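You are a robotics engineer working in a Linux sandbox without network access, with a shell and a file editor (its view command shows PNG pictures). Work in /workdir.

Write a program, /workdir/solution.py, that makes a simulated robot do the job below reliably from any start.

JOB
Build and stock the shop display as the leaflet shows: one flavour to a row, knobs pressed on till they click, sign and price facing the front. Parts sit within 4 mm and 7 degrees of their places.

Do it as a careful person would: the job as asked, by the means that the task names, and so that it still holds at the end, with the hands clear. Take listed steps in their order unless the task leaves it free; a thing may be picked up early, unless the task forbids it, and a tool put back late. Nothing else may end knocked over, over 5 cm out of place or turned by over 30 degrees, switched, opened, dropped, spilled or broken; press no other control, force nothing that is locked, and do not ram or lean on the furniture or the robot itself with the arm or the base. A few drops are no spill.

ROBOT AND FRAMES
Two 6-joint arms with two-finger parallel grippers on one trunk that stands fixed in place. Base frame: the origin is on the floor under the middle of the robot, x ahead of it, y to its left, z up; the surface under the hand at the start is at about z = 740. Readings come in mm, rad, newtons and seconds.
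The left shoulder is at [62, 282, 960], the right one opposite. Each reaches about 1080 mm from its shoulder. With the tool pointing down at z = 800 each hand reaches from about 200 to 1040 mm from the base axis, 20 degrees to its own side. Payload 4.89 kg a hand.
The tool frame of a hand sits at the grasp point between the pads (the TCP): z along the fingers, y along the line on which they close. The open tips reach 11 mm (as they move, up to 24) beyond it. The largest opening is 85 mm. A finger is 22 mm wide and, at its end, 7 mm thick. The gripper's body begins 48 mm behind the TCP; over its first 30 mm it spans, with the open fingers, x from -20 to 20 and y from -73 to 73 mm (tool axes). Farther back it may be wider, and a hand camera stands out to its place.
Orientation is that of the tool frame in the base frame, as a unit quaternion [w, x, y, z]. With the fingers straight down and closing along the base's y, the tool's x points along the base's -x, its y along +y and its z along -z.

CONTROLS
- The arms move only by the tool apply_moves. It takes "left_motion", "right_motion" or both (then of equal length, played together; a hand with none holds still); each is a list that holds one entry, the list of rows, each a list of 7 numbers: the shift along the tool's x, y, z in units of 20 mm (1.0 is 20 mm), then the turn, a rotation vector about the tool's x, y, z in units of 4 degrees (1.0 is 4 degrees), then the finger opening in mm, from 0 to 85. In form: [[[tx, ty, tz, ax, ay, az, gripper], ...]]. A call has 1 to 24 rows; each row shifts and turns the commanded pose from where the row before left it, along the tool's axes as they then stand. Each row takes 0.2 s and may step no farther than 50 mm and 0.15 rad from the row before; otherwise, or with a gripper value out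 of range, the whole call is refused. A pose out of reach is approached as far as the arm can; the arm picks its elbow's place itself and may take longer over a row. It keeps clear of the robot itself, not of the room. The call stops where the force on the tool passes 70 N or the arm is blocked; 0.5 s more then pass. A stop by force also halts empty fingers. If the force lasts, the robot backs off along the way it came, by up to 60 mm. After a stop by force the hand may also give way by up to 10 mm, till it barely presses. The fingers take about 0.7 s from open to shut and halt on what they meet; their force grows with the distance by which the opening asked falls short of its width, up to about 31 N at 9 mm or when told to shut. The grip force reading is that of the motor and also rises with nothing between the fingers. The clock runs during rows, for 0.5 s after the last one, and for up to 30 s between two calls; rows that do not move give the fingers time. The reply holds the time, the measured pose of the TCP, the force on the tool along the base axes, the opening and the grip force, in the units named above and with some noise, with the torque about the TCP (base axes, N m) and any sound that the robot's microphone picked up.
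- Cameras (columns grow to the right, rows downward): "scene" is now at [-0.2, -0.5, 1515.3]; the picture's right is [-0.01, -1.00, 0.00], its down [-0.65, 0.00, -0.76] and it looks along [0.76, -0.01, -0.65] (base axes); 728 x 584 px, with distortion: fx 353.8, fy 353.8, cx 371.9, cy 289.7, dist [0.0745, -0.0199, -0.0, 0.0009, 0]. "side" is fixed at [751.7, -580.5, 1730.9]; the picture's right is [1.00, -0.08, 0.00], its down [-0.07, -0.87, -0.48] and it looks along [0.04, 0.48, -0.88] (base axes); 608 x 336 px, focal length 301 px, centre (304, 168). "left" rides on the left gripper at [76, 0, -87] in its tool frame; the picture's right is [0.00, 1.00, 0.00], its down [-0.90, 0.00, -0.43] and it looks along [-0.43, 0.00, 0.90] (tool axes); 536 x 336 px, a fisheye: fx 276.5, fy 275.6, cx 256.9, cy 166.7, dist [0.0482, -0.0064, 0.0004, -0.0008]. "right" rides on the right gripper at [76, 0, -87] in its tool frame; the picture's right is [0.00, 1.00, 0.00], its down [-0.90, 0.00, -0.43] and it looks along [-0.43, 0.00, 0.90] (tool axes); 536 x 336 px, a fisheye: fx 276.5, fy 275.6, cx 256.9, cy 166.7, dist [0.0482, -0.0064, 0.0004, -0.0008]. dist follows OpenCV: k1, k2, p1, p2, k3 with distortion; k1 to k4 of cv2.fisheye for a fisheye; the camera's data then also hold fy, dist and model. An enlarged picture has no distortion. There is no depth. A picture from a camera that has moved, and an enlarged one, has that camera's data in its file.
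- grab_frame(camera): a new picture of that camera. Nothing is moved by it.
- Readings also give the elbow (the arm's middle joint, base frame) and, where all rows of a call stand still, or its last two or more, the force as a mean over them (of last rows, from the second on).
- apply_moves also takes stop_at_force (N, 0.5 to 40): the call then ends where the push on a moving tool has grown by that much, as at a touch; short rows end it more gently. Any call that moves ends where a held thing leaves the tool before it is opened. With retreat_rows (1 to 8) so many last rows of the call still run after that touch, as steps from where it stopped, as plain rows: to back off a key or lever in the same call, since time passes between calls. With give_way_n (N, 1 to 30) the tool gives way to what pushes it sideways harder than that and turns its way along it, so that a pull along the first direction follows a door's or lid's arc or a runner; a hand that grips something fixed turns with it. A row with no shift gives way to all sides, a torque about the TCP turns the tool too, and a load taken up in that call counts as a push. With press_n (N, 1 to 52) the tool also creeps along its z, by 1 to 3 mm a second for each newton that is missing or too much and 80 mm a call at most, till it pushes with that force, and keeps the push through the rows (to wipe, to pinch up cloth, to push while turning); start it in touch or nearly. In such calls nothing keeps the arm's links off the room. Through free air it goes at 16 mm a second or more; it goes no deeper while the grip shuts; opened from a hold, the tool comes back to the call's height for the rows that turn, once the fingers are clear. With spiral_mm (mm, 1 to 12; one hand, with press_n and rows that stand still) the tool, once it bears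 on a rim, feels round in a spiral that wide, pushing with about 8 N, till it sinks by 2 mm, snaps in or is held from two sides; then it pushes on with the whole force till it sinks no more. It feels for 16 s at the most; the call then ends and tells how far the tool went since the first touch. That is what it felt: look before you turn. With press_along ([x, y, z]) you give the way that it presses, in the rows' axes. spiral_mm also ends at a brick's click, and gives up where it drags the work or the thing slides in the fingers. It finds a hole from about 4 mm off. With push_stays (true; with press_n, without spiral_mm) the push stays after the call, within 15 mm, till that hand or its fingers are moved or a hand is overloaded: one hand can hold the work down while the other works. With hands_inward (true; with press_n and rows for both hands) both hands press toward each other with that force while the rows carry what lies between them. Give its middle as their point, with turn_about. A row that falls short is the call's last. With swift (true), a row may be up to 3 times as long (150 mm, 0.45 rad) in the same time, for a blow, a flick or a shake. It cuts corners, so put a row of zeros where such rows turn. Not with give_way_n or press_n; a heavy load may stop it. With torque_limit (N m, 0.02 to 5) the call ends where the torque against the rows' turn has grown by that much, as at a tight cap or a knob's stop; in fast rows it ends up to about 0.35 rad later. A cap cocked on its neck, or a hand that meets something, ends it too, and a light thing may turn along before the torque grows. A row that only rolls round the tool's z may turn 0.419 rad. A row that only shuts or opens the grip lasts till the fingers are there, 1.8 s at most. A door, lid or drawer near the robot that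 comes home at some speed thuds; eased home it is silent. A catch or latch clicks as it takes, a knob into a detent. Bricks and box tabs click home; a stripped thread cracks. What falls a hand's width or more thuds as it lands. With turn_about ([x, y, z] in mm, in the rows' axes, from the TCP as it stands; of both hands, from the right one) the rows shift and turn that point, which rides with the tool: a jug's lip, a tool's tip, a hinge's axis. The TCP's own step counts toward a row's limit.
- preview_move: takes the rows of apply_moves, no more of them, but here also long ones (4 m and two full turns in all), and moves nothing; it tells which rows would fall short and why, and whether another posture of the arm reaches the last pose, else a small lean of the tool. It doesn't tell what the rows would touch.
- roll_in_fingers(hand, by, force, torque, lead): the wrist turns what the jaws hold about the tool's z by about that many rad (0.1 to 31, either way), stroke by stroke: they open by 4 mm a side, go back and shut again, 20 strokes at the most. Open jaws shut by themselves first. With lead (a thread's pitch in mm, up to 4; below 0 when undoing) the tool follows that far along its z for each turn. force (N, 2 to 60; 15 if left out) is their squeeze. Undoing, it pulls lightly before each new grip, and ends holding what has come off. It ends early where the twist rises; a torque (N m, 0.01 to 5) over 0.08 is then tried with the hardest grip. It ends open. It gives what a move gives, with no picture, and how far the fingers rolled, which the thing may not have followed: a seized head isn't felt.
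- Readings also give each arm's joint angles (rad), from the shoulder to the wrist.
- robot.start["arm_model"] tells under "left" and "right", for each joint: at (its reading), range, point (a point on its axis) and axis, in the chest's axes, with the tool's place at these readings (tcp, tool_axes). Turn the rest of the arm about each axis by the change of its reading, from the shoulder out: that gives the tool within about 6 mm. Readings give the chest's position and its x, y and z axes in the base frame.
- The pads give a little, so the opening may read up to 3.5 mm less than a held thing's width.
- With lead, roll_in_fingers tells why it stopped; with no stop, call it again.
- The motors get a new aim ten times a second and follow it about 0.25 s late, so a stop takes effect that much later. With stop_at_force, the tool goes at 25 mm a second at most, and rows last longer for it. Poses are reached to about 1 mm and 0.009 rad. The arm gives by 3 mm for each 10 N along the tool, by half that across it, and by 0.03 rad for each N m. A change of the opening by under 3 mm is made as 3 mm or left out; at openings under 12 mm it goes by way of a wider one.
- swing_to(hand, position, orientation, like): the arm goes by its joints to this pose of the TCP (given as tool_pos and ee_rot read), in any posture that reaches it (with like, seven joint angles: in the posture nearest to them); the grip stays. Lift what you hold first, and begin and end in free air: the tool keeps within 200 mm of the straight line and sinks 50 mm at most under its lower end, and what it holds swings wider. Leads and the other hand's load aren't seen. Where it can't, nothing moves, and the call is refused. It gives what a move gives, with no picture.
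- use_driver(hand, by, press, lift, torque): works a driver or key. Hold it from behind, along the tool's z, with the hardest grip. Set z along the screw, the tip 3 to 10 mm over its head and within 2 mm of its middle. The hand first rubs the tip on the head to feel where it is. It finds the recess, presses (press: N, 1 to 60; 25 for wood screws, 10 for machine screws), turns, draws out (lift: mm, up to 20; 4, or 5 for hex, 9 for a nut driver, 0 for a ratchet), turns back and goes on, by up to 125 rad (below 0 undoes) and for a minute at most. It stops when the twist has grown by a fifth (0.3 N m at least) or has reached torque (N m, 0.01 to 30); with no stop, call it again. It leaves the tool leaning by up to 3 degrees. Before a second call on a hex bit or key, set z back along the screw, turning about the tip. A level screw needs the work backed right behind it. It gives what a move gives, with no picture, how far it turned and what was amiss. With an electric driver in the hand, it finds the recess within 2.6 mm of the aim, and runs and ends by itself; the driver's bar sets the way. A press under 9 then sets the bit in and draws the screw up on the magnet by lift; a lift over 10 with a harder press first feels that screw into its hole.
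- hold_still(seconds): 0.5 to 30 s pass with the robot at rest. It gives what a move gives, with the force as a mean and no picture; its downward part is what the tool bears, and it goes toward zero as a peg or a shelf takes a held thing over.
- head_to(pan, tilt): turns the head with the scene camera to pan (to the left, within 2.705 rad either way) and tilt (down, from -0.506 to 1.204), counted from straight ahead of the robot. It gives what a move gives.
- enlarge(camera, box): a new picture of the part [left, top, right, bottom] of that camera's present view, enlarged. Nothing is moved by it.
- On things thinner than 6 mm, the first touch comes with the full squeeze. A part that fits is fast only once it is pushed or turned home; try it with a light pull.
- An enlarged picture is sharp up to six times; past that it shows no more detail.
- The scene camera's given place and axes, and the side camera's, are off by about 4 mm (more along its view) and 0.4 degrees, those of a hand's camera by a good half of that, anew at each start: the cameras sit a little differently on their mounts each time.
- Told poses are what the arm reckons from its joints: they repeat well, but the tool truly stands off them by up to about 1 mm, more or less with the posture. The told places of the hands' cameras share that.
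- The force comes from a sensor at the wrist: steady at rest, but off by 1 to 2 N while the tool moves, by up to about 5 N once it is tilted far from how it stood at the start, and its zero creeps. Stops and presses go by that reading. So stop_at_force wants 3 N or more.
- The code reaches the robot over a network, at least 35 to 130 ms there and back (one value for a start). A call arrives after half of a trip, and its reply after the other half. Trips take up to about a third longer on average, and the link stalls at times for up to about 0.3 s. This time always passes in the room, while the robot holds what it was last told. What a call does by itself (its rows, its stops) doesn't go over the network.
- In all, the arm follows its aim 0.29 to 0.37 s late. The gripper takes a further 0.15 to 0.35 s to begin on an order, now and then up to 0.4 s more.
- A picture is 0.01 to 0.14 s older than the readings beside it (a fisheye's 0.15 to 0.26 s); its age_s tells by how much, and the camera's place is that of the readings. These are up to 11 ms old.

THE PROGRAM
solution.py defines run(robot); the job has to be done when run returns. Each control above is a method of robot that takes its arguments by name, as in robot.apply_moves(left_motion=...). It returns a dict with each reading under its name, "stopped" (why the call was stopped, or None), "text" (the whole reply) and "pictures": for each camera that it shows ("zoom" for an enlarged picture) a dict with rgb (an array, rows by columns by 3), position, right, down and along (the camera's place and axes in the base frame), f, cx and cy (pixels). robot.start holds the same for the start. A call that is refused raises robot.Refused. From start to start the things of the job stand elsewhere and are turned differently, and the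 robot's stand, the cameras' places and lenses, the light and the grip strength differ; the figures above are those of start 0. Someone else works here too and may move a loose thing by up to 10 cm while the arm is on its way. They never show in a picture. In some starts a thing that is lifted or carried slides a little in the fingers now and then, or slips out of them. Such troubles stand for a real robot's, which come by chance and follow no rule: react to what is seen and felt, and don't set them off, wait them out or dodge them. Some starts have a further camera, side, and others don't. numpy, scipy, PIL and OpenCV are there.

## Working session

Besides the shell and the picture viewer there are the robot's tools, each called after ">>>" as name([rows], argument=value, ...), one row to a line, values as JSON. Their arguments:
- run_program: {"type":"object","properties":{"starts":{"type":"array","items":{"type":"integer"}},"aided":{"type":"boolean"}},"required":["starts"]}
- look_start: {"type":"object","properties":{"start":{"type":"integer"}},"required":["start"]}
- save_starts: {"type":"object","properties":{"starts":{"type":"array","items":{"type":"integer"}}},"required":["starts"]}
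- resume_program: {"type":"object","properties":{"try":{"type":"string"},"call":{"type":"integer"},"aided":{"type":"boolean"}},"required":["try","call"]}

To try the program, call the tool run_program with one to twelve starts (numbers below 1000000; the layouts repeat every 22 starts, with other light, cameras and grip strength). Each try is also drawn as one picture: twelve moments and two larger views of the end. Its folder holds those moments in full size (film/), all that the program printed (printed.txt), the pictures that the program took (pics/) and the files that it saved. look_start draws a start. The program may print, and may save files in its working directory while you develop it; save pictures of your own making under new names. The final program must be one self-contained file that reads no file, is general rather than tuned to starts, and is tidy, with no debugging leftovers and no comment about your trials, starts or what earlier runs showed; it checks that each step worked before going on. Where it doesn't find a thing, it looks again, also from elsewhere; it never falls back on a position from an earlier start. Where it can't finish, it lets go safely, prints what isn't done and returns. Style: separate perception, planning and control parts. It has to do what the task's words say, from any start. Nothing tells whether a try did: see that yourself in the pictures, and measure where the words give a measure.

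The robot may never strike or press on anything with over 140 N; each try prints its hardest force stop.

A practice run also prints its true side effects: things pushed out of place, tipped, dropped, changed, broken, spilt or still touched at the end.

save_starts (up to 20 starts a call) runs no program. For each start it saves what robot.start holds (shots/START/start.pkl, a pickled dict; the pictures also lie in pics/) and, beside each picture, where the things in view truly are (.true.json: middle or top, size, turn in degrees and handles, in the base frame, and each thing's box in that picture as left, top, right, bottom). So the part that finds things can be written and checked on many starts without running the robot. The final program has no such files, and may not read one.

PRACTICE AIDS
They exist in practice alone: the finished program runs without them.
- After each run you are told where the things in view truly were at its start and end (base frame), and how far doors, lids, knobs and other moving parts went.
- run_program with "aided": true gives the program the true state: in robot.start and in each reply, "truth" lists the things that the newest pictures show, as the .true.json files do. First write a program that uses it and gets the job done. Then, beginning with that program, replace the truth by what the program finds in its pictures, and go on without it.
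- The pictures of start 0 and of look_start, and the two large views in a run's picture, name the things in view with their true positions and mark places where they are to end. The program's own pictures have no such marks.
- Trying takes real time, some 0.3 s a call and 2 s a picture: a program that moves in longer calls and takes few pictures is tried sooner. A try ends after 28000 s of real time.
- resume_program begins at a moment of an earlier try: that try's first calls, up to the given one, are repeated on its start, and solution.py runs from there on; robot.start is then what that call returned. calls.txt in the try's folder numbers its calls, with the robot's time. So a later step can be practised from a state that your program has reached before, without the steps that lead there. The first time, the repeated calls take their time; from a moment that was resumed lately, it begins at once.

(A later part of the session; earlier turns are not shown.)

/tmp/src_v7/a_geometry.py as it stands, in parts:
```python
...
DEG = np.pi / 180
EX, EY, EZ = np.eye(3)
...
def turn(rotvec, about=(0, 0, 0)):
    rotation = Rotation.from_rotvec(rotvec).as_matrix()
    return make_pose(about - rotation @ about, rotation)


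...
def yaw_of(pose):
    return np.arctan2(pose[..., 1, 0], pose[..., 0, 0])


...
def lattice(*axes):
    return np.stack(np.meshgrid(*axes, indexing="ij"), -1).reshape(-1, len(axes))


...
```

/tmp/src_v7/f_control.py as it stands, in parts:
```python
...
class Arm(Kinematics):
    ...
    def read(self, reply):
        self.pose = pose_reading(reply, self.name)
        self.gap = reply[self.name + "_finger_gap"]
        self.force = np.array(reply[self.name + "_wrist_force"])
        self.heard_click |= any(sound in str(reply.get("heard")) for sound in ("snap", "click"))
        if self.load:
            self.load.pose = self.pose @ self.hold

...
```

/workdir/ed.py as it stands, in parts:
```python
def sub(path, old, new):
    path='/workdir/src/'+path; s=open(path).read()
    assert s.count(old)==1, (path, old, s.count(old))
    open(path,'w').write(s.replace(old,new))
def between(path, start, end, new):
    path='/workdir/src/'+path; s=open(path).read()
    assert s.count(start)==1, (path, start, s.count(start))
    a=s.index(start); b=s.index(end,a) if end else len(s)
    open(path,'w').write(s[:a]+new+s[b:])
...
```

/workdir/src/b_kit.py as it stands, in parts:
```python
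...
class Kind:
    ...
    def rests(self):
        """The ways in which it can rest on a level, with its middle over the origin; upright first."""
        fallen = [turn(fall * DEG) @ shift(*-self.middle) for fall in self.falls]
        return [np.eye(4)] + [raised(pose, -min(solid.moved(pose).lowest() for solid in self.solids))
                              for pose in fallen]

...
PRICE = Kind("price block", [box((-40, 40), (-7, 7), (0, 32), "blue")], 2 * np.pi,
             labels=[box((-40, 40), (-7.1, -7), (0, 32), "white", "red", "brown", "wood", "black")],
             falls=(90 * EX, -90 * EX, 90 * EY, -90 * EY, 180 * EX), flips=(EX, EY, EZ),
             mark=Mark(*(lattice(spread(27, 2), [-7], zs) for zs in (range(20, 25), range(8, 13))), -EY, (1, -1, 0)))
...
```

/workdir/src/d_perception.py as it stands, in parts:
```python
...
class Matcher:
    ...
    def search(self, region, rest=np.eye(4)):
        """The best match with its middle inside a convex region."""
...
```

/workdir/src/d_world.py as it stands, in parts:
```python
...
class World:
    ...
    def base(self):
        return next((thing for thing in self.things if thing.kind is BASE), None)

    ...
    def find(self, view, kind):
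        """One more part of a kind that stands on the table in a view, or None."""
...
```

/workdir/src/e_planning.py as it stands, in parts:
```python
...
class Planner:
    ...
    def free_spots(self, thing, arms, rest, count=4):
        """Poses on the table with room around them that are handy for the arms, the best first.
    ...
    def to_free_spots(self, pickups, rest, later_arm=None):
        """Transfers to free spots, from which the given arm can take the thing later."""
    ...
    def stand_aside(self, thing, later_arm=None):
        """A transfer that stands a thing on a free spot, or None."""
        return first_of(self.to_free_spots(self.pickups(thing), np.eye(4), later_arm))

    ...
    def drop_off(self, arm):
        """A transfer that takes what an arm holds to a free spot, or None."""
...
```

```bash
cd /workdir && cat src/f_control.py src/z_debug.py; grep -h "TROUBLE" runs/02[3-8]_*/log.txt | sed 's/^[ 0-9.]*//' | sed -E 's/(left|right|middle|top) //g' | sort | uniq -c | sort -rn | head -50
```

```text
# ======================================================================================
# Control: the arms
# ======================================================================================

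class Trouble(Exception):
    """A step did not go as it should."""


def pose_reading(reply, name):
    rotation = Rotation.from_quat(np.roll(reply[name + "_ee_rot"], -1))
    return make_pose(reply[name + "_tool_pos"], rotation.as_matrix())


class Arm(Kinematics):
    """Drives one arm and keeps its commanded pose, its readings and what it holds."""

    def __init__(self, robot, name):
        super().__init__(name, robot.start)
        self.robot = robot
        self.load = self.hold = self.firm_hold = self.load_width = None
        self.heard_click = False
        self.read(robot.start)
        self.command, self.opening = self.pose, FULL_OPENING

    def read(self, reply):
        self.pose = pose_reading(reply, self.name)
        self.gap = reply[self.name + "_finger_gap"]
        self.force = np.array(reply[self.name + "_wrist_force"])
        self.heard_click |= any(sound in str(reply.get("heard")) for sound in ("snap", "click"))
        if self.load:
            self.load.pose = self.pose @ self.hold

    def solids(self):
        return self.outline(self.pose, min(self.gap, FULL_OPENING))

    def play(self, poses, rest=0, **options):
        """Commands the poses, a row each, and then some rows at rest; returns the last reply."""
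        poses = list(poses)
        poses += (poses[-1:] or [self.command]) * rest
        for first in range(0, len(poses), 24):
            batch = poses[first:first + 24]
            steps = inverse(np.array([self.command] + batch[:-1])) @ np.array(batch)
            rows = np.c_[steps[:, :3, 3] / 20, rotvec_of(steps) / (4 * DEG), np.full(len(batch), self.opening)]
            reply = self.robot.apply_moves(**{self.name + "_motion": [rows.tolist()]}, **options)
            self.read(reply)
            self.command = self.pose if reply["stopped"] or "press_n" in options else batch[-1]
            trace(self, reply, options)  #D
            if self.load and (abs(self.gap - self.load_width) > 4 or "left the tool" in str(reply["stopped"])):
                raise Trouble(f"the {self.load.kind.name} slipped in the fingers")
            if reply["stopped"]:
                break
        error = inverse(self.command) @ self.pose
        if rest > 1 and length(self.force) < 6 and (length(error[:3, 3]) > 3 or length(rotvec_of(error)) > 0.02):
            note("adrift", error[:3, 3], rotvec_of(error) / DEG)  #D
            self.command = self.pose  # at rest in free air the hand is where the robot's own aim is
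        return reply

    def travel(self, waypoints):
        """Goes through free air along the waypoints, easing in and out."""
        fine = np.vstack([self.coordinates(self.command), along_path(waypoints, 3.0, 0.009)])
        picks, speed = [0], 0
        while picks[-1] < len(fine) - 1:
            left = len(fine) - 1 - picks[-1]
            speed = min(speed + 4, 13, int(np.sqrt(6 * left)) + 1, left)
            picks.append(picks[-1] + speed)
        reply = self.play(tool_poses(fine[picks[1:]]), rest=2)
        if reply["stopped"]:
            raise Trouble(f"the {self.name} arm stopped: {reply['stopped']}")

    def glide(self, motion, step, rest=0, **options):
        """Moves the commanded pose by a small motion, given in the base frame, in rows of a given length."""
        start, end = self.command, motion @ self.command
        rotvec, way = rotvec_of(motion), (end - start)[:3, 3]
        count = int(max(length(way) / step, length(rotvec) / 0.04)) + 1
        poses = [shift(*way * part) @ turn(rotvec * part, start[:3, 3]) @ start
                 for part in np.arange(1, count + 1) / count]
        return self.play(poses, rest, **options)

    def settle(self, goal, marks=((0, 0, 15),), tolerance=0.4, tries=5):
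        """Brings marks that ride with the tool to where they are at the goal, going by the readings."""
        marks, wanted = np.array(marks, float), transform(goal, marks)
        for attempt in range(tries):
            error = length(transform(self.pose, marks) - wanted).max()
            if error < tolerance * (1 + 0.25 * attempt):
                break
            motion = goal @ inverse(self.pose)
            if attempt:
                middle = transform(self.pose, marks).mean(0)
                rotvec = rotvec_of(motion) * 0.7 * (len(marks) > 1)
                motion = shift(*0.7 * (wanted.mean(0) - middle)) @ turn(rotvec, middle)
            reply = self.glide(motion, 10.0, rest=1)
            if reply["stopped"]:
                raise Trouble(f"the {self.name} arm stopped: {reply['stopped']}")
        note("settle", attempt, (transform(self.pose, marks) - wanted).ravel())  #D

    def rise(self, height, step=12.0):
        level = self.command[2, 3] + height
        for _ in range(2):
            if abs(level - self.command[2, 3]) > 3:
                self.glide(shift(z=level - self.command[2, 3]), step, rest=2)

    def feel_down(self, depth, force, step=2.5):
        """Goes straight down, but no farther than to a touch; tells whether it touched."""
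        return bool(self.glide(shift(z=-depth), step, rest=2, stop_at_force=force)["stopped"])

    def press_down(self, force, **options):
        return self.play([], rest=8, press_n=force, press_along=(-self.pose[2, :3]).tolist(), **options)

    def set_fingers(self, opening):
        opening, before = float(np.clip(opening, 0, FULL_OPENING)), self.opening
        self.opening = opening
        if opening != before:
            self.play([], rest=3)

    def take(self, thing, hold):
        self.load, self.hold, self.firm_hold, self.load_width = thing, hold, hold, self.gap
        thing.pose = self.pose @ hold

    def let_go(self, opening):
        self.load = None
        self.set_fingers(opening)


# development only
import pickle as _pickle
_D = dict(job=None, clock=0.0, n=0, file=None)
def _fmt(a):
    try: return _fmt0(a)
    except Exception: return str(a)
def _guarded(run):
    def wrapped(robot):
        try: run(robot)
        except Exception:
            import traceback; text = traceback.format_exc(); note("CRASH", text)
            raise SystemExit("CRASH " + " | ".join(text.splitlines()[-4:])[:300])
    return wrapped
def _fmt0(a):
    if isinstance(a, (float, np.floating)): return "%.2f" % a
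    if isinstance(a, (np.ndarray, tuple)): return "[" + " ".join("%.1f" % v if abs(v) > 0.3 or isinstance(a, np.ndarray) else "%.3f" % v for v in np.ravel(a)) + "]"
    return str(a)
def note(*a):
    with open("log.txt", "a") as f: f.write("%.0f " % _D["clock"] + " ".join(_fmt(x) for x in a) + "\n")
def delta(frame, a, b):
    d = inverse(frame) @ b @ inverse(a) @ frame
    return np.r_[d[:3, 3], rotvec_of(d) / DEG]
import time as _time
_T0 = _time.time()
def trace(arm, reply, options):
    if reply["clock"] > 2600 or _time.time() - _T0 > 2400: raise SystemExit("watchdog")
    _D["clock"] = reply["clock"]; _D["n"] += 1
    extra = {k: v for k, v in reply.items() if not k.startswith(("left", "right", "chest", "head", "stopped")) and k not in ("text", "clock", "pictures", "stopped", "truth")}
    with open("moves.txt", "a") as f:
        f.write("#%d %.1f %s %s %s gap %.1f F %s T %s %s %s %s\n" % (_D["n"], reply["clock"], arm.name[0], _fmt(arm.pose[:3, 3]), _fmt(arm.pose[:3, 3] - arm.command[:3, 3]), arm.gap, _fmt(arm.force), reply[arm.name + "_wrist_torque"], options or "", (reply["stopped"] or "")[:75], extra or ""))
    if extra or (reply["stopped"] and "stop_at_force" not in options): note("REPLY", reply["stopped"], extra)
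def start_notes(job): _D["job"] = job
def snapshot(view):
    _D["n"] += 1; w = _D["job"].world
    note("pic", _D["n"], view.camera)
    with open("snaps.pkl", "ab") as f:
        _pickle.dump(dict(n=_D["n"], camera=view.camera, jpg=cv2.imencode(".jpg", view.rgb[..., ::-1], [1, 95])[1], pose=view.pose, f=view.focal, c=view.centre, tone=view.tone,
                          arms=[(a.name, a.pose, a.gap) for a in _D["job"].arms], table=w.table, held=w.things.index(w.held) if w.held in w.things else None,
                          fitted=[w.things.index(p.thing) if p.thing else None for p in w.places], things=[(t.kind.name, t.pose) for t in w.things]), f)
class Faulty:
    """Practice only: lets go of a carried part in mid-air, as a slip would."""
    def __init__(self, robot, chances):
        self.robot, self.chances, self.force = robot, dict(chances), False
        self.rng = np.random.default_rng(int(abs(sum(robot.start["left_tool_pos"]) * 1000)) + int(robot.start["pictures"]["scene"]["rgb"].sum() % 100000))
    def __getattr__(self, name): return getattr(self.robot, name)
    def apply_moves(self, **kw):
        job = _D["job"]; key = next(k for k in kw if k.endswith("_motion")); rows = kw[key][0]
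        arm = next(a for a in job.arms if key.startswith(a.name))
        moving = sum(any(abs(v) > 1e-6 for v in r[:6]) for r in rows)
        if arm.load and len(kw) == 1 and moving >= 6 and rows[0][6] == 0:
            name = arm.load.kind.name; chance = self.chances.get(name, self.chances.get(name.split()[-1], 0))
            if self.force or self.rng.random() < chance:
                for k in (name, name.split()[-1]):
                    if k in self.chances: self.chances[k] *= 0.5
                k = max(moving - 4, 2) if self.force else int(self.rng.integers(2, moving))
                rows = [r[:6] + [0.0 if i < k else min(arm.load_width + 14, 85)] for i, r in enumerate(rows[:k + 3])]
                self.robot.apply_moves(**{key: [rows]})
                reply = dict(self.robot.apply_moves(**{key: [[[0.0] * 7] * 3]}))
                reply["stopped"] = "injected: the held thing left the tool"
                note("INJECTED", name, reply[arm.name + "_tool_pos"])
                return reply
        return self.robot.apply_moves(**kw)
run = _guarded(run)
    185 TROUBLE no free way for the arm 
     30 TROUBLE the base is not to be seen 
     14 TROUBLE no way to get at the red tub 
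      9 TROUBLE no way to get at the short post
      7 TROUBLE the short post slipped in the fingers 
      7 TROUBLE the price block slipped in the fingers 
      6 TROUBLE no way to get at the tall post 
      5 TROUBLE the price block has moved 
      5 TROUBLE the header sign has moved
      5 TROUBLE no hand gets near enough to look 
      4 TROUBLE the shelf slipped in the fingers 
      4 TROUBLE the knob has moved 
      4 TROUBLE the header sign slipped in the fingers 
      4 TROUBLE no shelf is to be found 
      4 TROUBLE no header sign is to be found 
      3 TROUBLE the yellow tub has moved 
      3 TROUBLE no knob is to be found 
      2 TROUBLE the tall post slipped in the fingers 
      2 TROUBLE the short post slipped in the fingers
      2 TROUBLE the shelf is not where it was 
      2 TROUBLE the shelf is not seen in the fingers 
      2 TROUBLE the red tub has moved 
      2 TROUBLE the knob slipped in the fingers 
      2 TROUBLE the knob is not where it was 
      2 TROUBLE the brown tub slipped in the fingers 
      2 TROUBLE the brown tub is not where it was 
      2 TROUBLE the base is not where it was 
      2 TROUBLE the base has moved 
      1 TROUBLE the yellow tub is not where it was 
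      1 TROUBLE the tall post slipped in the fingers
      1 TROUBLE the shelf is not seen in its place 
      1 TROUBLE the red tub slipped in the fingers 
      1 TROUBLE the red tub is not where it was 
      1 TROUBLE the red tub is not seen from close by 
      1 TROUBLE the price block is not seen in the fingers 
      1 TROUBLE the knob slipped in the fingers
      1 TROUBLE the knob has moved
      1 TROUBLE the header sign is not where it was 
      1 TROUBLE the header sign is not seen in the fingers 
      1 TROUBLE the fingers missed the red tub
      1 TROUBLE the fingers missed the header sign 
      1 TROUBLE the arm stopped: stopped in row 1 (hand): the held thing the tool; the commanded pose is now the measured one 
      1 TROUBLE no way to get at the short post 
      1 TROUBLE no red tub is to be found 
```

```bash
cd /workdir && cat src/d_world.py
```

```text
# ======================================================================================
# Perception: the cameras, and what is known of the work
# ======================================================================================

UNTUNED_DOUBT = (30.0, 30.0, 20.0, 0.01, 0.01, 0.15)
ROUGH_DOUBT = (30.0, 30.0, 0.05, 1e-3, 1e-3, 0.15)
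FLAT_DOUBT = (6.0, 6.0, 0.05, 1e-3, 1e-3, 0.08)
SEATED_DOUBT = (1.0, 1.0, 0.4, 0.004, 0.004, 0.005)
FREE_DOUBT = (4.0, 4.0, 4.0, 0.08, 0.08, 0.08)
GRIPPED_DOUBT = (0.6, 0.5, 0.5, 0.004, 0.006, 0.01)
SLID_DOUBT = (0.8, 0.5, 5.0, 0.004, 0.03, 0.01)
TWISTED_DOUBT = (5.0, 0.8, 5.0, 0.01, 0.15, 0.03)
HEAD_DOUBT = (2.0, 2.0, 4.0, 0.002, 0.002, 0.002)
MOUNT_DOUBT = {"left": (2.5, 2.5, 3.5, 0.005, 0.005, 0.005), "right": (2.5, 2.5, 3.5, 0.005, 0.005, 0.005),
               "scene": (20.0, 20.0, 20.0, 0.02, 0.02, 0.02)}


def camera_pose(picture):
    axes = np.c_[picture["right"], picture["down"], picture["along"]]
    return make_pose(picture["position"], Rotation.from_matrix(axes).as_matrix())


def sight_base(view, region):
    """The base as a camera that isn't tuned yet sees it within a region, or None."""
    match = Matcher(view, BASE, view.outline(view.blockers, 3.0)).search(region)
    if not match.good:
        return None
    unknowns = [Unknown([Thing(BASE, pose)], pose, UNTUNED_DOUBT) for pose in BASE.twins(match.pose)]
    for unknown in unknowns:
        fit_edges([view], [unknown], unknown.things, 8.0)
    best = max(unknowns, key=lambda unknown: unknown.agreement)
    note("sighted", view.camera, best.things[0].pose[:3, 3], *[unknown.agreement for unknown in unknowns])  #D
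    return best.things[0] if best.borne_out else None


class Eyes:
    """Takes the pictures and keeps each camera's mounting error and colour cast."""

    def __init__(self, robot, arms):
        self.robot, self.arms = robot, arms
        self.lenses = robot.start["pictures"]
        self.mounts = {camera: np.eye(4) for camera in MOUNT_DOUBT}
        self.tones = dict.fromkeys(MOUNT_DOUBT)

    def enlarge(self, camera, low, high):
        limits = self.lenses[camera]["rgb"].shape[1::-1]
        frame = [int(edge) for edge in np.clip([low, high], 0, limits).ravel()]
        picture = self.robot.enlarge(camera=camera, box=frame)["pictures"]["zoom"]
        blockers = [solid for arm in self.arms for solid in arm.solids()]
        view = View(camera, picture["rgb"], camera_pose(picture) @ self.mounts[camera], picture["f"],
                    (picture["cx"], picture["cy"]), blockers, self.tones[camera])
        self.tones[camera] = view.tone
        snapshot(view)  #D
        return view

    def from_hand(self, arm, half_width=185):
        lens = self.lenses[arm.name]
        return self.enlarge(arm.name, (lens["cx"] - half_width, 0), (lens["cx"] + half_width, 2 * lens["cy"]))

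    def from_head(self, points):
        lens = self.lenses["scene"]
        local = transform(inverse(camera_pose(lens)), points)
        slopes = local[:, :2] / local[:, 2:]
        squares = dot(slopes, slopes)[:, None]
        pixels = slopes * (1 + lens["dist"][0] * squares + lens["dist"][1] * squares ** 2) * lens["f"]
        pixels += (lens["cx"], lens["cy"])
        return self.enlarge("scene", pixels.min(0) - 4, pixels.max(0) + 4)

    def overview(self):
        """The whole table top, seen from the head."""
        return stitch([self.from_head(lattice((540, 1200), (y - 260, y + 260), (TABLE, TABLE + 120)))
                       for y in (-60, -500, 380)])

    def line_up(self, view, seen, pose):
        """Corrects a camera's mounting so that what it saw in one pose stands in another."""
        corrected = pose @ inverse(seen) @ view.pose
        self.mounts[view.camera] = self.mounts[view.camera] @ inverse(view.pose) @ corrected
        view.pose = corrected

    def calibrate(self, base, head_view, hand_views):
        """Finds how the cameras really sit from several views of the base; tells if that worked."""
        region, views = circle(base.pose[:, 3], 50), hand_views + [head_view]
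        if not (from_hand := first_of(sight_base(view, region) for view in hand_views)):
            return False
        base.pose = on_table(from_hand.pose)
        if from_head := sight_base(head_view, region):
            seen = min(BASE.twins(from_head.pose), key=lambda pose: misfit(BASE, pose, base.pose)[1])
            self.line_up(head_view, seen, base.pose)
        told = {view.camera: view.pose for view in views}
        unknown = Unknown([base], base.pose, FLAT_DOUBT)
        fit_edges(views, [unknown], [base], 10.0, {camera: MOUNT_DOUBT[camera] for camera in told})
        note("calibration", unknown.agreement)  #D
        if unknown.agreement < 0.7:
            return False
        for camera, pose in {view.camera: view.pose for view in views}.items():
            self.mounts[camera] = self.mounts[camera] @ inverse(told[camera]) @ pose
        return True


class World:
    """What is known of the table, the loose parts and the display."""

    def __init__(self):
        self.table = None
        self.things = []
        self.steps = leaflet_steps()
        self.places = [place for step in self.steps for place in step]
        self.held = None
        self.upset = False  # whether parts may have fallen

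    @property
    def base(self):
        return next((thing for thing in self.things if thing.kind is BASE), None)

    def next_place(self):
        return next((place for place in self.places if not place.thing), None)

    def fitted(self):
        return [place.thing for place in self.places if place.thing]

    def display(self):
        return [self.base] + self.fitted()

    def display_span(self, height=220):
        return transform(self.base.pose, lattice((-145, 145), (-120, 120), (0, height)))

    def loose(self, *kinds):
        taken = self.fitted() + [self.held]
        return [thing for thing in self.things if thing not in taken and (not kinds or thing.kind in kinds)]

    def astray(self):
        """The loose parts that don't stand on the table."""
        return [thing for thing in self.loose() if thing.pose[2, 2] < np.cos(6 * DEG) or thing.pose[2, 3] > TABLE + 6]

    def missing(self):
        return [kind for kind, count in KIT.items() if sum(thing.kind is kind for thing in self.things) < count]

    def others(self, *things):
        return [thing for thing in self.things if thing not in things]

    def forget(self, thing, fallen=False):
        self.things.remove(thing)
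        self.upset |= fallen or not thing.upright
        for place in self.places:
            if place.thing is thing:
                place.thing = None

    def goal(self, place):
        """The pose for a part, allowing for the play of the parts that carry it."""
        due, found = [], []
        for support in place.supports:
            if support.thing:
                marks = np.outer((-PEG_X, PEG_X) if support.kind is SHELF else (0,), EX)
                due.append(transform(support.pose, marks))
                seen = transform(inverse(self.base.pose) @ support.thing.pose, marks)
                found.append(seen[np.argsort(seen[:, 0])])
        if not due:
            return self.base.pose @ place.pose
        due, found = np.vstack(due), np.vstack(found)
        twist = np.arctan2(*(found[-1] - found[0])[1::-1]) if len(due) > 1 else 0.0
        play = shift(*(found - due).mean(0)[:2]) @ turn(EZ * twist, due.mean(0))
        return self.base.pose @ play @ place.pose

    def covered(self, view, but=(), margin=3.0):
        """Mask of the pixels that the robot and the known things account for."""
        return np.any([view.outline(view.blockers, margin)] + [view.accounted_for(thing) for thing in self.others(*but)], 0)

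    def matcher(self, view, kind, but=()):
        covered = self.covered(view, but)
        if kind is LEAFLET:
            covered |= ~view.hull(np.c_[self.table, np.full(4, TABLE)])
        return Matcher(view, kind, covered, solids_of(self.loose(LEAFLET)))

    def levels(self):
        """Outline and height over the table of each surface on which a part can land."""
        levels = [(self.table, 0.0)]
        for board in self.others(self.held):
            if board.kind in (BASE, SHELF):
                top = board.solids()[0].corners()[[1, 3, 7, 5]]
                floors = [hollow.moved(board.pose) for hollow in board.kind.hollows[:len(POCKET_XS)]]
                levels += [(top[:, :2], top[0, 2] - TABLE)]
                levels += [(circle(floor.pose[:, 3], floor.half[0]), floor.lowest() - TABLE) for floor in floors]
        return levels

    def find(self, view, kind):
        """One more part of a kind that stands on the table in a view, or None."""
        match = self.matcher(view, kind).search(self.table)
        misleading = kind is PRICE or (kind is SIGN and view.camera != "scene")
        thing = Thing(kind, match.pose, sure=not self.upset and not misleading)
        if match.good and kind is LEAFLET:
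            self.refine(view, thing, match.pose, ROUGH_DOUBT, 40.0)
        if match.good and (kind is LEAFLET or self.refine(view, thing, match.pose)) and self.has_room(thing):
            note("found", kind.name, thing.pose[:3, 3], match.score, match.share)  #D
            return thing
        return None

    def find_missing(self, view):
        """Looks for the parts whose whereabouts aren't known; returns those found."""
        known = len(self.things)
        for kind in self.missing():
            while kind in self.missing() and (thing := self.find(view, kind)):
                self.things.append(thing)
        return self.things[known:]

    def strays(self, view):
        """Points where a view shows something unknown, first those with the colours of the missing parts."""
        rows, columns = np.indices(view.rgb.shape[:2])
        ground = view.on_level(np.c_[columns.ravel(), rows.ravel()], TABLE)
        over_work = (inside_by(self.table, ground) > 8).reshape(rows.shape) | view.outline(solids_of(self.display()))
        known = self.covered(view, margin=8.0) | view.outline(solids_of(self.loose(LEAFLET)), 8.0)
        strange = over_work & ~known & (view.chances["table"] < 0.3) & (view.rgb.max(-1) > 0)
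        strange = cv2.morphologyEx(strange.astype(np.uint8), cv2.MORPH_OPEN, np.ones((4, 4), np.uint8))
        count, patches, _, centres = cv2.connectedComponentsWithStats(strange)
        colours = {colour for kind in self.missing() for colour in kind.solids[0].colours}
        weights = np.bincount(patches.ravel(), (0.2 + view.chance(colours)).ravel())
        found = []
        for patch in range(1, count):
            ray = view.on_level(centres[[patch] * 40], TABLE + np.linspace(170, 14, 40)[:, None])
            free = clearance(solids_of(self.things), ray[:, None], np.array([8.0])) > 0
            point = ray[max(np.cumprod(free).sum() - 1, 0)]
            found.append((weights[patch] * (length(point - view.eye) / view.focal) ** 2, point))
        return [point for area, point in sorted(found, key=lambda stray: -stray[0]) if area > 90]

    def resting_poses(self, matchers, point):
        """The likeliest poses for a part near a point: resting on a surface, or in the place that is next."""
        kind, place = matchers[0].kind, self.next_place()
        region, levels = circle(point, 45 + kind.size.max() / 4), self.levels()
        heights = {round(height) for outline, height in levels if inside_by(outline, point) > -40}
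        options = []
        for rest in kind.rests:
            matches = [matcher.search(region, raised(rest, height)) for height in heights for matcher in matchers]
            rated = [(appearance(matchers, match.pose), match.pose) for match in matches if match.good]
            options += sorted(rated, key=lambda option: -option[0])[:2 + (len(heights) > 2)]
        poses = [pose for looks, pose in options if looks > max(option[0] for option in options) - 0.3]
        if place and place.kind is kind and length((point - self.goal(place)[:3, 3])[:2]) < 50 + kind.size.max() / 2:
            poses += [raised(self.goal(place), height) for height in (0, place.depth / 2, place.depth)]
        return poses

    def try_pose(self, views, matchers, thing, doubt):
        """Fits a thing from the pose that it is given; tells how well the views then bear it out, or 0."""
        unknown = Unknown([thing], make_pose(thing.middle()), doubt)
        fit_edges(views, [unknown], self.things, 4.0)
        looks = appearance(matchers, thing.pose)
        note("  lies", thing.kind.name, thing.middle(), thing.pose[2, 2], unknown.agreement, unknown.count, looks, mark_shows(views, thing))  #D
        if not unknown.borne_out or looks < 0.35 or not self.has_room(thing):
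            return 0.0
        return unknown.agreement + looks + self.likelihood(views, thing)

    def identify(self, views, head_view, point, kind, hints=()):
        """How well the views bear out a part of a kind near a point, lying any way, and that part or None."""
        matchers, from_head = [self.matcher(view, kind) for view in views], self.matcher(head_view, kind)
        starts, best = self.resting_poses(matchers, point) + list(hints), (1.15, None)
        if any(from_head.judge(pose).good for start in starts for pose in kind.twins(start)):
            matchers.append(from_head)
        for start in starts:
            for guess, doubt, handicap in ((start, FLAT_DOUBT, 0.0), (tumble(matchers, start), FREE_DOUBT, 0.14)):
                for pose in kind.twins(guess):
                    thing = Thing(kind, pose)
                    merit = self.try_pose(views, matchers, thing, doubt) - handicap
                    if merit > best[0]:
                        best = (merit, Thing(kind, self.settled(kind, thing.pose)))
        return best

    @staticmethod
    def likelihood(views, thing):
        """What speaks for the way up that a part is thought to be: its mark, and that few parts land on their heads."""
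        return 0.4 * mark_shows(views, thing) + 0.03 * thing.upright - 0.1 * (thing.pose[2, 2] < -0.5)

    def settled(self, kind, pose):
        """A pose with any slight tilt or height over a surface taken out."""
        up, middle = pose[:3, 2], transform(pose, kind.middle)
        if up[2] < np.cos(5 * DEG):
            return pose
        pose = turn(swing(up, EZ), middle) @ pose
        drop = min((TABLE + height - pose[2, 3] for _, height in self.levels()), key=abs)
        return raised(pose, drop * (abs(drop) < 2.5))

    def check_side(self, view, thing):
        """Corrects which way round a part is by its label's colours, and which way up by its mark."""
        matcher = self.matcher(view, thing.kind, [thing])
        twins = [Thing(thing.kind, pose) for pose in thing.kind.twins(thing.pose)]
        scores = [matcher.near(twin.pose).score for twin in twins]
        likely = [twin for twin, score in zip(twins, scores) if score > max(scores) - 0.2]
        note("side", thing.kind.name, np.array(scores) * 10, np.array([self.likelihood([view], twin) for twin in twins]) * 10)  #D
        thing.pose = max(likely, key=lambda twin: self.likelihood([view], twin)).pose

    def refine(self, view, thing, start, doubt=FLAT_DOUBT, reach=4.0):
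        """Fits a thing to its edges, from a pose and at that height; tells how well they agree, or 0."""
        before, thing.pose = thing.pose, start
        unknown = Unknown([thing], make_pose(start[:3, 3]), doubt)
        fit_edges([view], [unknown], self.things, reach)
        if not unknown.borne_out:
            thing.pose = before
        return unknown.agreement * unknown.borne_out

    def has_room(self, thing):
        """Whether a thing sinks no deeper into the others, their pins apart, than into a pocket."""
        spheres = thing.kind.spheres
        bodies = [solid for solid in solids_of(self.others(thing)) if solid.half[0] > 4.5]
        return clearance(bodies, transform(thing.pose[None], spheres[:, :3]), spheres[:, 3])[0] > -POCKET_DEPTH - 1.5

    def check_lengthwise(self, matcher, thing):
        """Corrects the pose of a long part that was pushed along its length, where its sides still seem to fit."""
        poses = np.array([thing.pose @ shift(x) for x in range(-110, 111, 5)])
        best = matcher.near(poses[np.argmax(matcher.rate(poses)[0])])
        if misfit(thing.kind, best.pose, thing.pose)[0] > 8:
            here, there = (Unknown([Thing(thing.kind, pose)], pose, FLAT_DOUBT) for pose in (thing.pose, best.pose))
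            for unknown in (here, there):
                fit_edges([matcher.view], [unknown], self.others(thing), 4.0)
            note("  along", thing.kind.name, (inverse(thing.pose) @ best.pose)[:2, 3], here.agreement, here.count, there.agreement, there.count)  #D
            if there.agreement > max(here.agreement + 0.15, 0.7) and there.count > max(0.8 * here.count, 60):
                thing.pose = there.things[0].pose

    def still_there(self, view, thing, exact):
        """Whether a view shows a part at or near where it was, or None if it doesn't tell."""
        matcher = self.matcher(view, thing.kind, [thing])
        if thing.kind.period:
            self.check_lengthwise(matcher, thing)
        pose, match = thing.pose, matcher.near(thing.pose)
        if not exact and match.good and length((match.pose - pose)[:3, 3]) < 7:
            return True
        agreement = self.refine(view, thing, pose)
        if agreement < 0.7 and match.good:
            fitted, thing.pose = thing.pose, match.pose
            if self.refine(view, thing, match.pose) < agreement:
                thing.pose = fitted
        if agreement or match.good:
            return True
        note("not seen", thing.kind.name, thing.pose[:2, 3], match.score, match.share)  #D
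        body = view.outline(thing.solids()[:1]) & ~view.outline(view.blockers, 3.0)
        bare = view.chances["table"][body].sum() / (body.sum() + 50)
        return False if bare > 0.7 or (match.share > 0.5 and (match.score < -0.3 or bare > 0.25)) else None

    def check_loose(self, view, target=None):
        """Checks the loose parts in a view, or those around a target, and looks for any that are gone.

        Returns the parts that were seen.
        """
        things = [thing for thing in self.loose(*PARTS) if view.shows(view.project(thing.middle()))]
        exact = []
        if target:
            things = [thing for thing in things
                      if length((thing.middle() - target.middle())[:2]) < 110 + thing.kind.size[0] / 2]
            exact = [thing for thing in things if thing is target or thing.kind not in (SHELF, SIGN)]
        seen = self.find_missing(view)
        answers = [self.still_there(view, thing, thing in exact) for thing in things]
        for thing, answer in zip(things, answers):
            if answer is False:
                self.forget(thing)
            elif answer:
                seen.append(thing)
        return seen + (self.find_missing(view) if False in answers else [])

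    def fit_display(self, views, reach=5.0):
        """Fits the base and all that stands on it as one; tells whether it was seen there."""
        things = self.display()
        before = [thing.pose for thing in things]
        unknown = Unknown(things, self.base.pose, FLAT_DOUBT)
        heads = {"scene": HEAD_DOUBT} if len({view.camera == "scene" for view in views}) > 1 else {}
        fit_edges(views, [unknown], self.things, reach, heads)
        note("display", (self.base.pose - before[0])[:3, 3], unknown.agreement, unknown.count)  #D
        if not unknown.borne_out:
            for thing, pose in zip(things, before):
                thing.pose = pose
        return bool(unknown.borne_out)

    def fit_seated(self, views, things):
        """Fits parts of the display within their play."""
        for thing in things:
            before, unknown = thing.pose, Unknown([thing], thing.pose, SEATED_DOUBT)
            fit_edges(views, [unknown], self.things, 1.8)
            note("  seat", thing.kind.name, unknown.agreement, unknown.count, delta(before, before, thing.pose))  #D
            if not unknown.borne_out:
                thing.pose = before

    def fit_anew(self, views, thing, frame, guesses, lowest=-np.inf):
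        """Fits a thing from guesses: each a motion of a frame, a doubt and a handicap, the likeliest first.

        Returns the number of the guess that was borne out best, or None, and its agreement.
        """
        expected, best = thing.pose, (-1.0, None, 0.0, thing.pose)
        for number, (motion, doubt, handicap) in enumerate(guesses):
            if best[0] > 0.95 - handicap:
                break
            thing.pose = frame @ motion @ inverse(frame) @ expected
            unknown = Unknown([thing], frame @ motion, doubt)
            fit_edges(views, [unknown], self.things, np.clip(1.2 * max(doubt), 2, 5))
            note("  fit", thing.kind.name, unknown.agreement, unknown.count, delta(frame, expected, thing.pose))  #D
            if unknown.borne_out and thing.pose[2, 3] > lowest and unknown.agreement - handicap > best[0]:
                best = (unknown.agreement - handicap, number, unknown.agreement, thing.pose)
        _, number, agreement, thing.pose = best
        return number, agreement

    def fit_held(self, views, tool):
        """Fits the part in a hand; tells whether it was seen, and whether it has slid."""
        closing = unit(tool[:3, 1] * (1, 1, 0))
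        frame = make_pose(transform(tool, EZ * 14), np.c_[np.cross(closing, EZ), closing, EZ])
        twists = np.array([0, -12, 12]) / self.held.kind.size.max()
        guesses = [(shift(), GRIPPED_DOUBT, 0.0), (shift(z=-6), SLID_DOUBT, 0.14), (shift(z=-12), SLID_DOUBT, 0.17)]
        guesses += [(turn(EY * angle), TWISTED_DOUBT, 0.18) for angle in twists] + [(shift(z=4), SLID_DOUBT, 0.2)]
        if self.held.kind in (SHELF, SIGN):
            guesses += [(shift(x), TWISTED_DOUBT, 0.2) for x in sorted(range(-55, 56, 10), key=abs)]
        number, agreement = self.fit_anew(views, self.held, frame, guesses)
        return agreement > (0.68 if self.held.kind.period else 0.45), bool(number)

    def fit_placed(self, views, thing):
        """Fits a part that should be in its place; tells whether it was seen, and whether it surely sits."""
        frame = make_pose(thing.pose[:3, 3], self.base.pose[:3, :3])
        motions = [shift(), shift(z=5), shift(z=11)] + [shift(*(6 * way + 7 * EZ)) for way in ring(4)]
        guesses = [(shift(), SEATED_DOUBT, 0.0)] + [(motion, FREE_DOUBT, 0.11) for motion in motions]
        number, agreement = self.fit_anew(views, thing, frame, guesses, thing.pose[2, 3] - 2)
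        return number is not None, number == 0 and agreement > 0.84

    def in_place(self, thing, place):
        distance, angle = misfit(thing.kind, thing.pose, self.base.pose @ place.pose)
        if distance < 30: note("seated", place.name, distance, angle / DEG, (inverse(self.base.pose @ place.pose) @ thing.pose)[:3, 3])  #D
        return distance < 3.2 and angle < 5 * DEG

    def display_stands(self, view):
        """Whether the head's view shows the display where it is thought to be."""
        things = [Thing(thing.kind, thing.pose) for thing in self.display()]
        unknown = Unknown(things, self.base.pose, FLAT_DOUBT)
        fit_edges([view], [unknown], things + self.others(*self.display()), 5.0)
        return unknown.borne_out and misfit(BASE, things[0].pose, self.base.pose)[0] < 4

    def find_display(self, view):
        """Looks for the display around where it last stood; tells whether it was found."""
        things, pose = self.display(), self.base.pose
        solids = [solid.moved(inverse(pose)) for solid in solids_of(things)]
        matcher = self.matcher(view, Kind("display", solids, 2 * np.pi), things)
        match = matcher.search(circle(pose[:, 3], 150))
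        if not match.good:
            return False
        found = min((match.pose, match.pose @ turn(EZ * np.pi)), key=lambda option: misfit(BASE, option, pose)[1])
        self.move_display(found)
        return self.fit_display([view], 8.0)

    def move_display(self, pose):
        motion = on_table(pose) @ inverse(self.base.pose)
        for thing in self.display():
            thing.pose = motion @ thing.pose
```

```bash
cd /workdir && cat > exp/slips.py <<'E'
import glob,re
for d in sorted(glob.glob('runs/0[12][0-9]_start*')):
    try: L=open(d+'/log.txt').read().splitlines(); M=open(d+'/moves.txt').read().splitlines()
    except: continue
    if any('INJECTED' in l for l in L): continue
    for i,l in enumerate(L):
        if 'TROUBLE' in l and 'slipped' in l:
            t=float(l.split()[0]); g=[x for x in L[:i] if ' gripped ' in x][-1]; tg=float(g.split()[0])
            m=[x for x in M if abs(float(x.split()[1])-t)<0.6][-1]; m0=[x for x in M if abs(float(x.split()[1])-tg)<0.6][-1]
            P=lambda m:re.search(r'\[(.*?)\]',m).group(1)
            idn=[x for x in L[i:] if 'identified' in x and 'None' not in x][:1]
            print(d[5:],l.split('the ')[1][:12],'dt %.0f'%(t-tg),'from',P(m0),'at',P(m),'gap',m.split('gap ')[1][:4],'|',idn[0][idn[0].find('ied')+4:][:60] if idn else '')
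E
python3 exp/slips.py
```

```text
015_start1 tall post sl dt 2 from 839.8 -367.4 789.9 at 839.4 -367.3 854.7 gap 0.0  | 
015_start1 red tub slip dt 2 from 839.7 -513.8 792.0 at 839.3 -513.7 855.9 gap 35.1 | 
015_start1 red tub slip dt 4 from 839.7 -513.8 792.0 at 839.2 -513.6 910.4 gap 0.0  | 
015_start1 red tub slip dt 2 from 839.6 -499.1 791.7 at 839.7 -499.0 856.3 gap 40.0 | 
015_start1 red tub slip dt 4 from 839.6 -499.1 791.7 at 839.3 -498.8 910.0 gap 0.0  | 
015_start1 red tub slip dt 7 from 825.9 -541.4 792.5 at 827.0 -541.8 829.6 gap 23.2 | 
015_start1 red tub slip dt 9 from 825.9 -541.4 792.5 at 826.7 -541.7 910.2 gap 0.0  | 
015_start1 red tub slip dt 8 from 839.7 -498.9 792.1 at 840.0 -499.1 814.2 gap 40.0 | 
018_start1 yellow tub s dt 6 from 773.4 351.9 794.0 at 798.1 132.5 941.4 gap 0.0  | 
018_start102 knob slipped dt 4 from 677.0 -66.7 768.2 at 814.7 -267.3 833.9 gap 0.0  | 
018_start102 shelf slippe dt 1 from 766.3 -391.5 761.3 at 766.2 -391.3 807.2 gap 31.6 | 
022_start209 red tub slip dt 1 from 907.8 145.7 793.3 at 907.9 145.4 858.2 gap 32.7 | red tub up 1.00 [910.1 146.7 766.0]
023_start213 knob slipped dt 9 from 704.2 -157.7 769.5 at 867.4 -363.1 784.4 gap 0.0  | knob up 0.00 [878.6 -370.9 751.0]
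023_start214 tall post sl dt 5 from 878.6 -461.4 788.4 at 865.2 -322.2 873.5 gap 0.0  | tall post up 1.00 [873.5 -411.8 781.5]
023_start214 short post s dt 6 from 891.7 -286.7 773.1 at 760.5 43.9 857.2 gap 0.0  | short post up 1.00 [680.7 -10.0 784.5]
023_start214 short post s dt 4 from 878.5 -371.6 772.9 at 805.5 -324.8 857.0 gap 0.0  | short post up 1.00 [879.3 -380.7 764.5]
024_start225 red tub slip dt 4 from 663.1 257.8 793.2 at 588.4 174.0 933.4 gap 30.4 | red tub up -1.00 [786.4 -149.3 786.0]
024_start228 price block  dt 5 from 743.0 371.4 783.9 at 706.7 202.5 886.6 gap 0.0  | price block up 1.00 [752.2 245.8 756.0]
024_start228 header sign  dt 1 from 1026.7 -363.0 846.7 at 1026.7 -362.9 882.2 gap 0.0  | header sign up 1.00 [1028.2 -359.2 797.0]
024_start229 shelf slippe dt 1 from 772.5 -415.0 760.9 at 772.5 -414.9 808.5 gap 43.6 | shelf up 1.00 [774.0 -414.6 746.0]
025_start225 knob slipped dt 8 from 714.1 -216.4 768.4 at 854.7 -315.8 784.6 gap 0.0  | knob up -0.93 [848.4 -280.2 753.2]
025_start225 short post s dt 5 from 627.9 -330.6 771.6 at 766.3 10.5 856.4 gap 0.0  | short post up 0.00 [795.3 5.1 772.0]
025_start236 shelf slippe dt 2 from 682.9 -344.7 760.8 at 683.5 -344.6 804.3 gap 7.2  | shelf up 1.00 [685.1 -343.5 746.0]
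025_start236 header sign  dt 8 from 815.0 -593.9 846.4 at 758.8 -337.4 1000.9 gap 0.0  | header sign up 1.00 [745.6 -377.0 797.0]
025_start239 short post s dt 6 from 889.6 -588.0 772.3 at 782.9 -273.9 857.7 gap 0.0  | short post up 0.00 [739.5 -335.1 752.0]
025_start239 short post s dt 2 from 783.4 -289.3 771.3 at 782.8 -289.3 833.9 gap 0.0  | short post up 1.00 [779.4 -289.7 764.5]
025_start239 brown tub sl dt 2 from 882.6 -473.5 793.5 at 881.6 -473.7 855.5 gap 28.0 | brown tub up 1.00 [879.6 -460.9 766.0]
025_start239 price block  dt 4 from 798.0 174.8 783.8 at 790.9 161.5 912.3 gap 0.0  | price block up -0.00 [818.9 193.3 747.0]
025_start239 price block  dt 12 from 657.7 -100.5 783.3 at 839.6 -346.9 790.2 gap 62.8 | price block up 1.00 [867.2 -345.2 756.0]
025_start239 price block  dt 3 from 870.5 -344.6 785.5 at 870.5 -344.6 850.4 gap 0.0  | 
025_start244 tall post sl dt 1 from 882.7 -393.9 788.3 at 883.2 -395.1 852.9 gap 0.0  | tall post up 1.00 [882.2 -394.1 781.5]
025_start244 short post s dt 25 from 1075.8 -369.9 773.0 at 742.4 -244.9 810.4 gap 0.0  | short post up 0.00 [710.4 -223.6 772.0]
025_start244 price block  dt 5 from 785.8 -439.9 777.8 at 681.2 -202.5 905.9 gap 0.0  | 
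027_start239 shelf slippe dt 2 from 791.4 -572.0 760.8 at 792.0 -571.8 808.7 gap 5.2  | shelf up 1.00 [790.3 -573.2 746.0]
027_start242 short post s dt 4 from 608.1 -262.6 771.0 at 759.9 -190.0 856.2 gap 0.0  | short post up -0.17 [663.6 -209.5 751.4]
027_start244 short post s dt 4 from 1074.8 -370.2 773.1 at 1068.5 -371.7 966.1 gap 0.0  | short post up -0.00 [1012.6 -398.6 752.0]
027_start250 price block  dt 1 from 716.9 60.8 777.1 at 716.6 60.9 830.9 gap 0.0  | price block up 1.00 [717.5 92.6 756.0]
027_start250 brown tub sl dt 4 from 1030.2 332.8 794.8 at 1004.5 306.6 921.2 gap 26.2 | brown tub up 1.00 [1029.2 332.2 766.0]
027_start250 header sign  dt 3 from 1026.6 -362.1 846.9 at 955.0 -376.2 951.9 gap 0.0  | header sign up 1.00 [1032.6 -348.7 797.0]
027_start252 short post s dt 12 from 1075.4 -369.4 772.8 at 735.9 -167.8 1040.9 gap 0.0  | short post up -0.39 [709.1 -141.6 764.7]
028_start239 shelf slippe dt 6 from 792.3 -573.0 761.2 at 809.2 -382.7 913.8 gap 5.2  | shelf up 1.00 [815.5 -454.1 746.0]
028_start239 knob slipped dt 5 from 765.6 -378.0 767.7 at 761.4 -216.3 916.0 gap 0.0  | knob up 1.00 [613.6 -326.5 750.0]
028_start242 price block  dt 2 from 755.4 -559.6 785.1 at 755.3 -559.3 842.1 gap 0.0  | price block up 1.00 [725.0 -558.2 756.0]
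028_start254 tall post sl dt 6 from 933.0 -559.2 788.3 at 832.7 -207.7 874.1 gap 0.0  | tall post up -0.00 [904.8 -311.3 752.1]
028_start256 header sign  dt 5 from 815.3 -593.9 846.7 at 736.1 -415.9 998.1 gap 0.0  | header sign up 1.00 [743.3 -437.6 797.0]
```

```bash
cd /workdir && cp -r src /tmp/src_v8 && python3 - <<'E'
from ed import *
between(P,'    def free_spots(self','        spots = lattice(*[np.arange(low', '''    def free_spots(self, thing, arms, rest, count=4):
        """Poses on the table with room around them that are handy for the arms, the best first."""
        kind, table = thing.kind, self.world.table
        yaws = [0.0]
        if rest[2, 2] > 0.5:
            yaws = yaw_of(self.world.base.pose) + np.array([0, np.pi / 2] if kind.period else [0])
''')
E
sed -n '/def free_spots/,/def drop_off/p' src/e_planning.py; cat ed.py
```

```text
    def free_spots(self, thing, arms, rest, count=4):
        """Poses on the table with room around them that are handy for the arms, the best first."""
        kind, table = thing.kind, self.world.table
        yaws = [0.0]
        if rest[2, 2] > 0.5:
            yaws = yaw_of(self.world.base.pose) + np.array([0, np.pi / 2] if kind.period else [0])
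        spots = lattice(*[np.arange(low, high, 14.0) for low, high in zip(table.min(0), table.max(0))], yaws)
        farthest = np.max([length(spots[:, :2] - arm.shoulder[:2]) for arm in arms], 0)
        poses, farthest = resting(spots[farthest < 960], rest), farthest[farthest < 960]
        footprint = kind.corners[transform(rest, kind.corners)[:, 2] < 4]
        margins = inside_by(table, transform(poses, footprint)).min(1)
        obstacles, limit = self.obstacles(thing) + self.reserved, 50.0 if thing.upright and kind is not SIGN else 110.0
        heights = (0, -70) if kind is SIGN else (0, 70)  # nothing is to end up under the sign's plate
        gaps = np.min([part_gaps(kind, raised(poses, height), obstacles, limit) for height in heights], 0)
        costs = (60 / np.maximum(gaps, 1) + 40 / np.maximum(margins, 1) + (np.maximum(farthest - 780, 0) / 110) ** 2
                 + length(poses[:, :2, 3] - thing.pose[:2, 3]) / 700)
        costs[(gaps < 12) | (margins < 15)] = np.inf
        chosen = []
        while len(chosen) < count and np.isfinite(costs.min()):
            chosen.append(poses[costs.argmin()])
            costs[length(poses[:, :2, 3] - chosen[-1][:2, 3]) < 50] = np.inf
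        return chosen

    def to_free_spots(self, pickups, rest, later_arm=None):
        """Transfers to free spots, from which the given arm can take the thing later."""
        for arm in sorted({pickup.arm for pickup in pickups}, key=lambda arm: length(arm.shoulder - pickups[0].start[:3, 3])):
            own = [pickup for pickup in pickups if pickup.arm is arm]
            thing = own[0].thing
            for spot in self.free_spots(thing, [arm, later_arm or arm], rest):
                ends = equivalents(thing.kind, spot)
                if thing.kind is PRICE or not thing.upright:
                    ends = np.vstack([ends, turn(EZ * np.pi, transform(spot, thing.kind.middle)) @ ends])
                if transfer := self.first_with_path(self.transfers(own, ends)):
                    yield transfer

    def stand_aside(self, thing, later_arm=None):
        """A transfer that stands a thing on a free spot, or None."""
        return first_of(self.to_free_spots(self.pickups(thing), np.eye(4), later_arm))

    def set_aside(self, thing):
        """The same, or else a first step: a fallen part is laid where it can be stood up from."""
        if (transfer := self.stand_aside(thing)) or thing.upright:
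            return transfer
        pickups, pose = self.pickups(thing), thing.pose
        for rest in thing.kind.rests[1:]:
            for transfer in self.to_free_spots(pickups, rest):
                thing.pose = transfer.end
                helps = self.stand_aside(thing) if rest[2, 2] > -0.5 else self.moved_aside.count(thing) < 2
                thing.pose = pose
                if helps:
                    return transfer
        return None

    def drop_off(self, arm):
def sub(path, old, new):
    path='/workdir/src/'+path; s=open(path).read()
    assert s.count(old)==1, (path, old, s.count(old))
    open(path,'w').write(s.replace(old,new))
def between(path, start, end, new):
    path='/workdir/src/'+path; s=open(path).read()
    assert s.count(start)==1, (path, start, s.count(start))
    a=s.index(start); b=s.index(end,a) if end else len(s)
    open(path,'w').write(s[:a]+new+s[b:])
A,B,C,D,W,P,F,G='a_geometry.py b_kit.py c_robot.py d_perception.py d_world.py e_planning.py f_control.py g_job.py'.split()
```

```bash
cd /workdir && python3 - <<'E'
from ed import *
sub(P,'''        yaws = [0.0]
        if rest[2, 2] > 0.5:
            yaws = yaw_of(self.world.base.pose) + np.array([0, np.pi / 2] if kind.period else [0])
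''','''        yaws = yaw_of(self.world.base.pose) + np.array([0, np.pi / 2] if kind.period else [0]) if rest[2, 2] > 0.5 else [0]
''')
sub(P,'''                if thing.kind is PRICE or not thing.upright:
''','''                if thing.kind is PRICE and thing.upright or thing.kind.period and not thing.upright and rest[2, 2] > 0.5:
''')
between(P,'    def set_aside(self','    def drop_off(','''    def lay_aside(self, thing):
        """Transfers that lay a fallen part on free spots, first those that leave its top toward the robot."""
        pickups = self.pickups(thing)
        for heading, rest in itertools.product((180, 135, -135, 90, -90, 0), thing.kind.rests[1:]):
            if rest[2, 2] > -0.5 or heading == 180:
                yield from self.to_free_spots(pickups, turn(EZ * (heading * DEG - np.arctan2(*rest[1::-1, 2]))) @ rest)

    def set_aside(self, thing):
        """A transfer that stands a thing on a free spot or, failing that, lays it where it is easier to stand up."""
        if (transfer := self.stand_aside(thing)) or thing.upright:
            return transfer
        pose, into_the_clear = thing.pose, None
        for transfer in self.lay_aside(thing):
            thing.pose = transfer.end
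            helps = self.stand_aside(thing)
            thing.pose, into_the_clear = pose, into_the_clear or transfer
            if helps:
                return transfer
        return into_the_clear if self.moved_aside.count(thing) < 2 else None

''')
E
(time python3 -m exp.fallsim tall,short 12) > /tmp/f1.txt 2>&1 &
(time python3 -m exp.fallsim knob 10) > /tmp/f2.txt 2>&1; wait; cat /tmp/f1.txt /tmp/f2.txt
```

```text
tall post [90  0  0] 47s u u lu lu u lu blu FAIL( s7 [317. 392.] [-0.1  1. ] h0) u blu lu u
short post [90  0  0] 33s u u u u lu u lu u lu u u lu

real	1m20.637s
user	1m22.016s
sys	0m1.012s
knob [90  0  0] 33s u u lu u u u u lu lu FAIL( s4 [148. -30.] [0.9 0.4] h0)
knob [180   0   0] 72s lu lu FAIL( s9 [-111.   49.] [-0.  0.] h20) lu llu llu lu FAIL( s1 [138.  92.] [ 0. -0.] h0) lu lu

real	1m44.784s
user	1m40.087s
sys	0m2.706s
```

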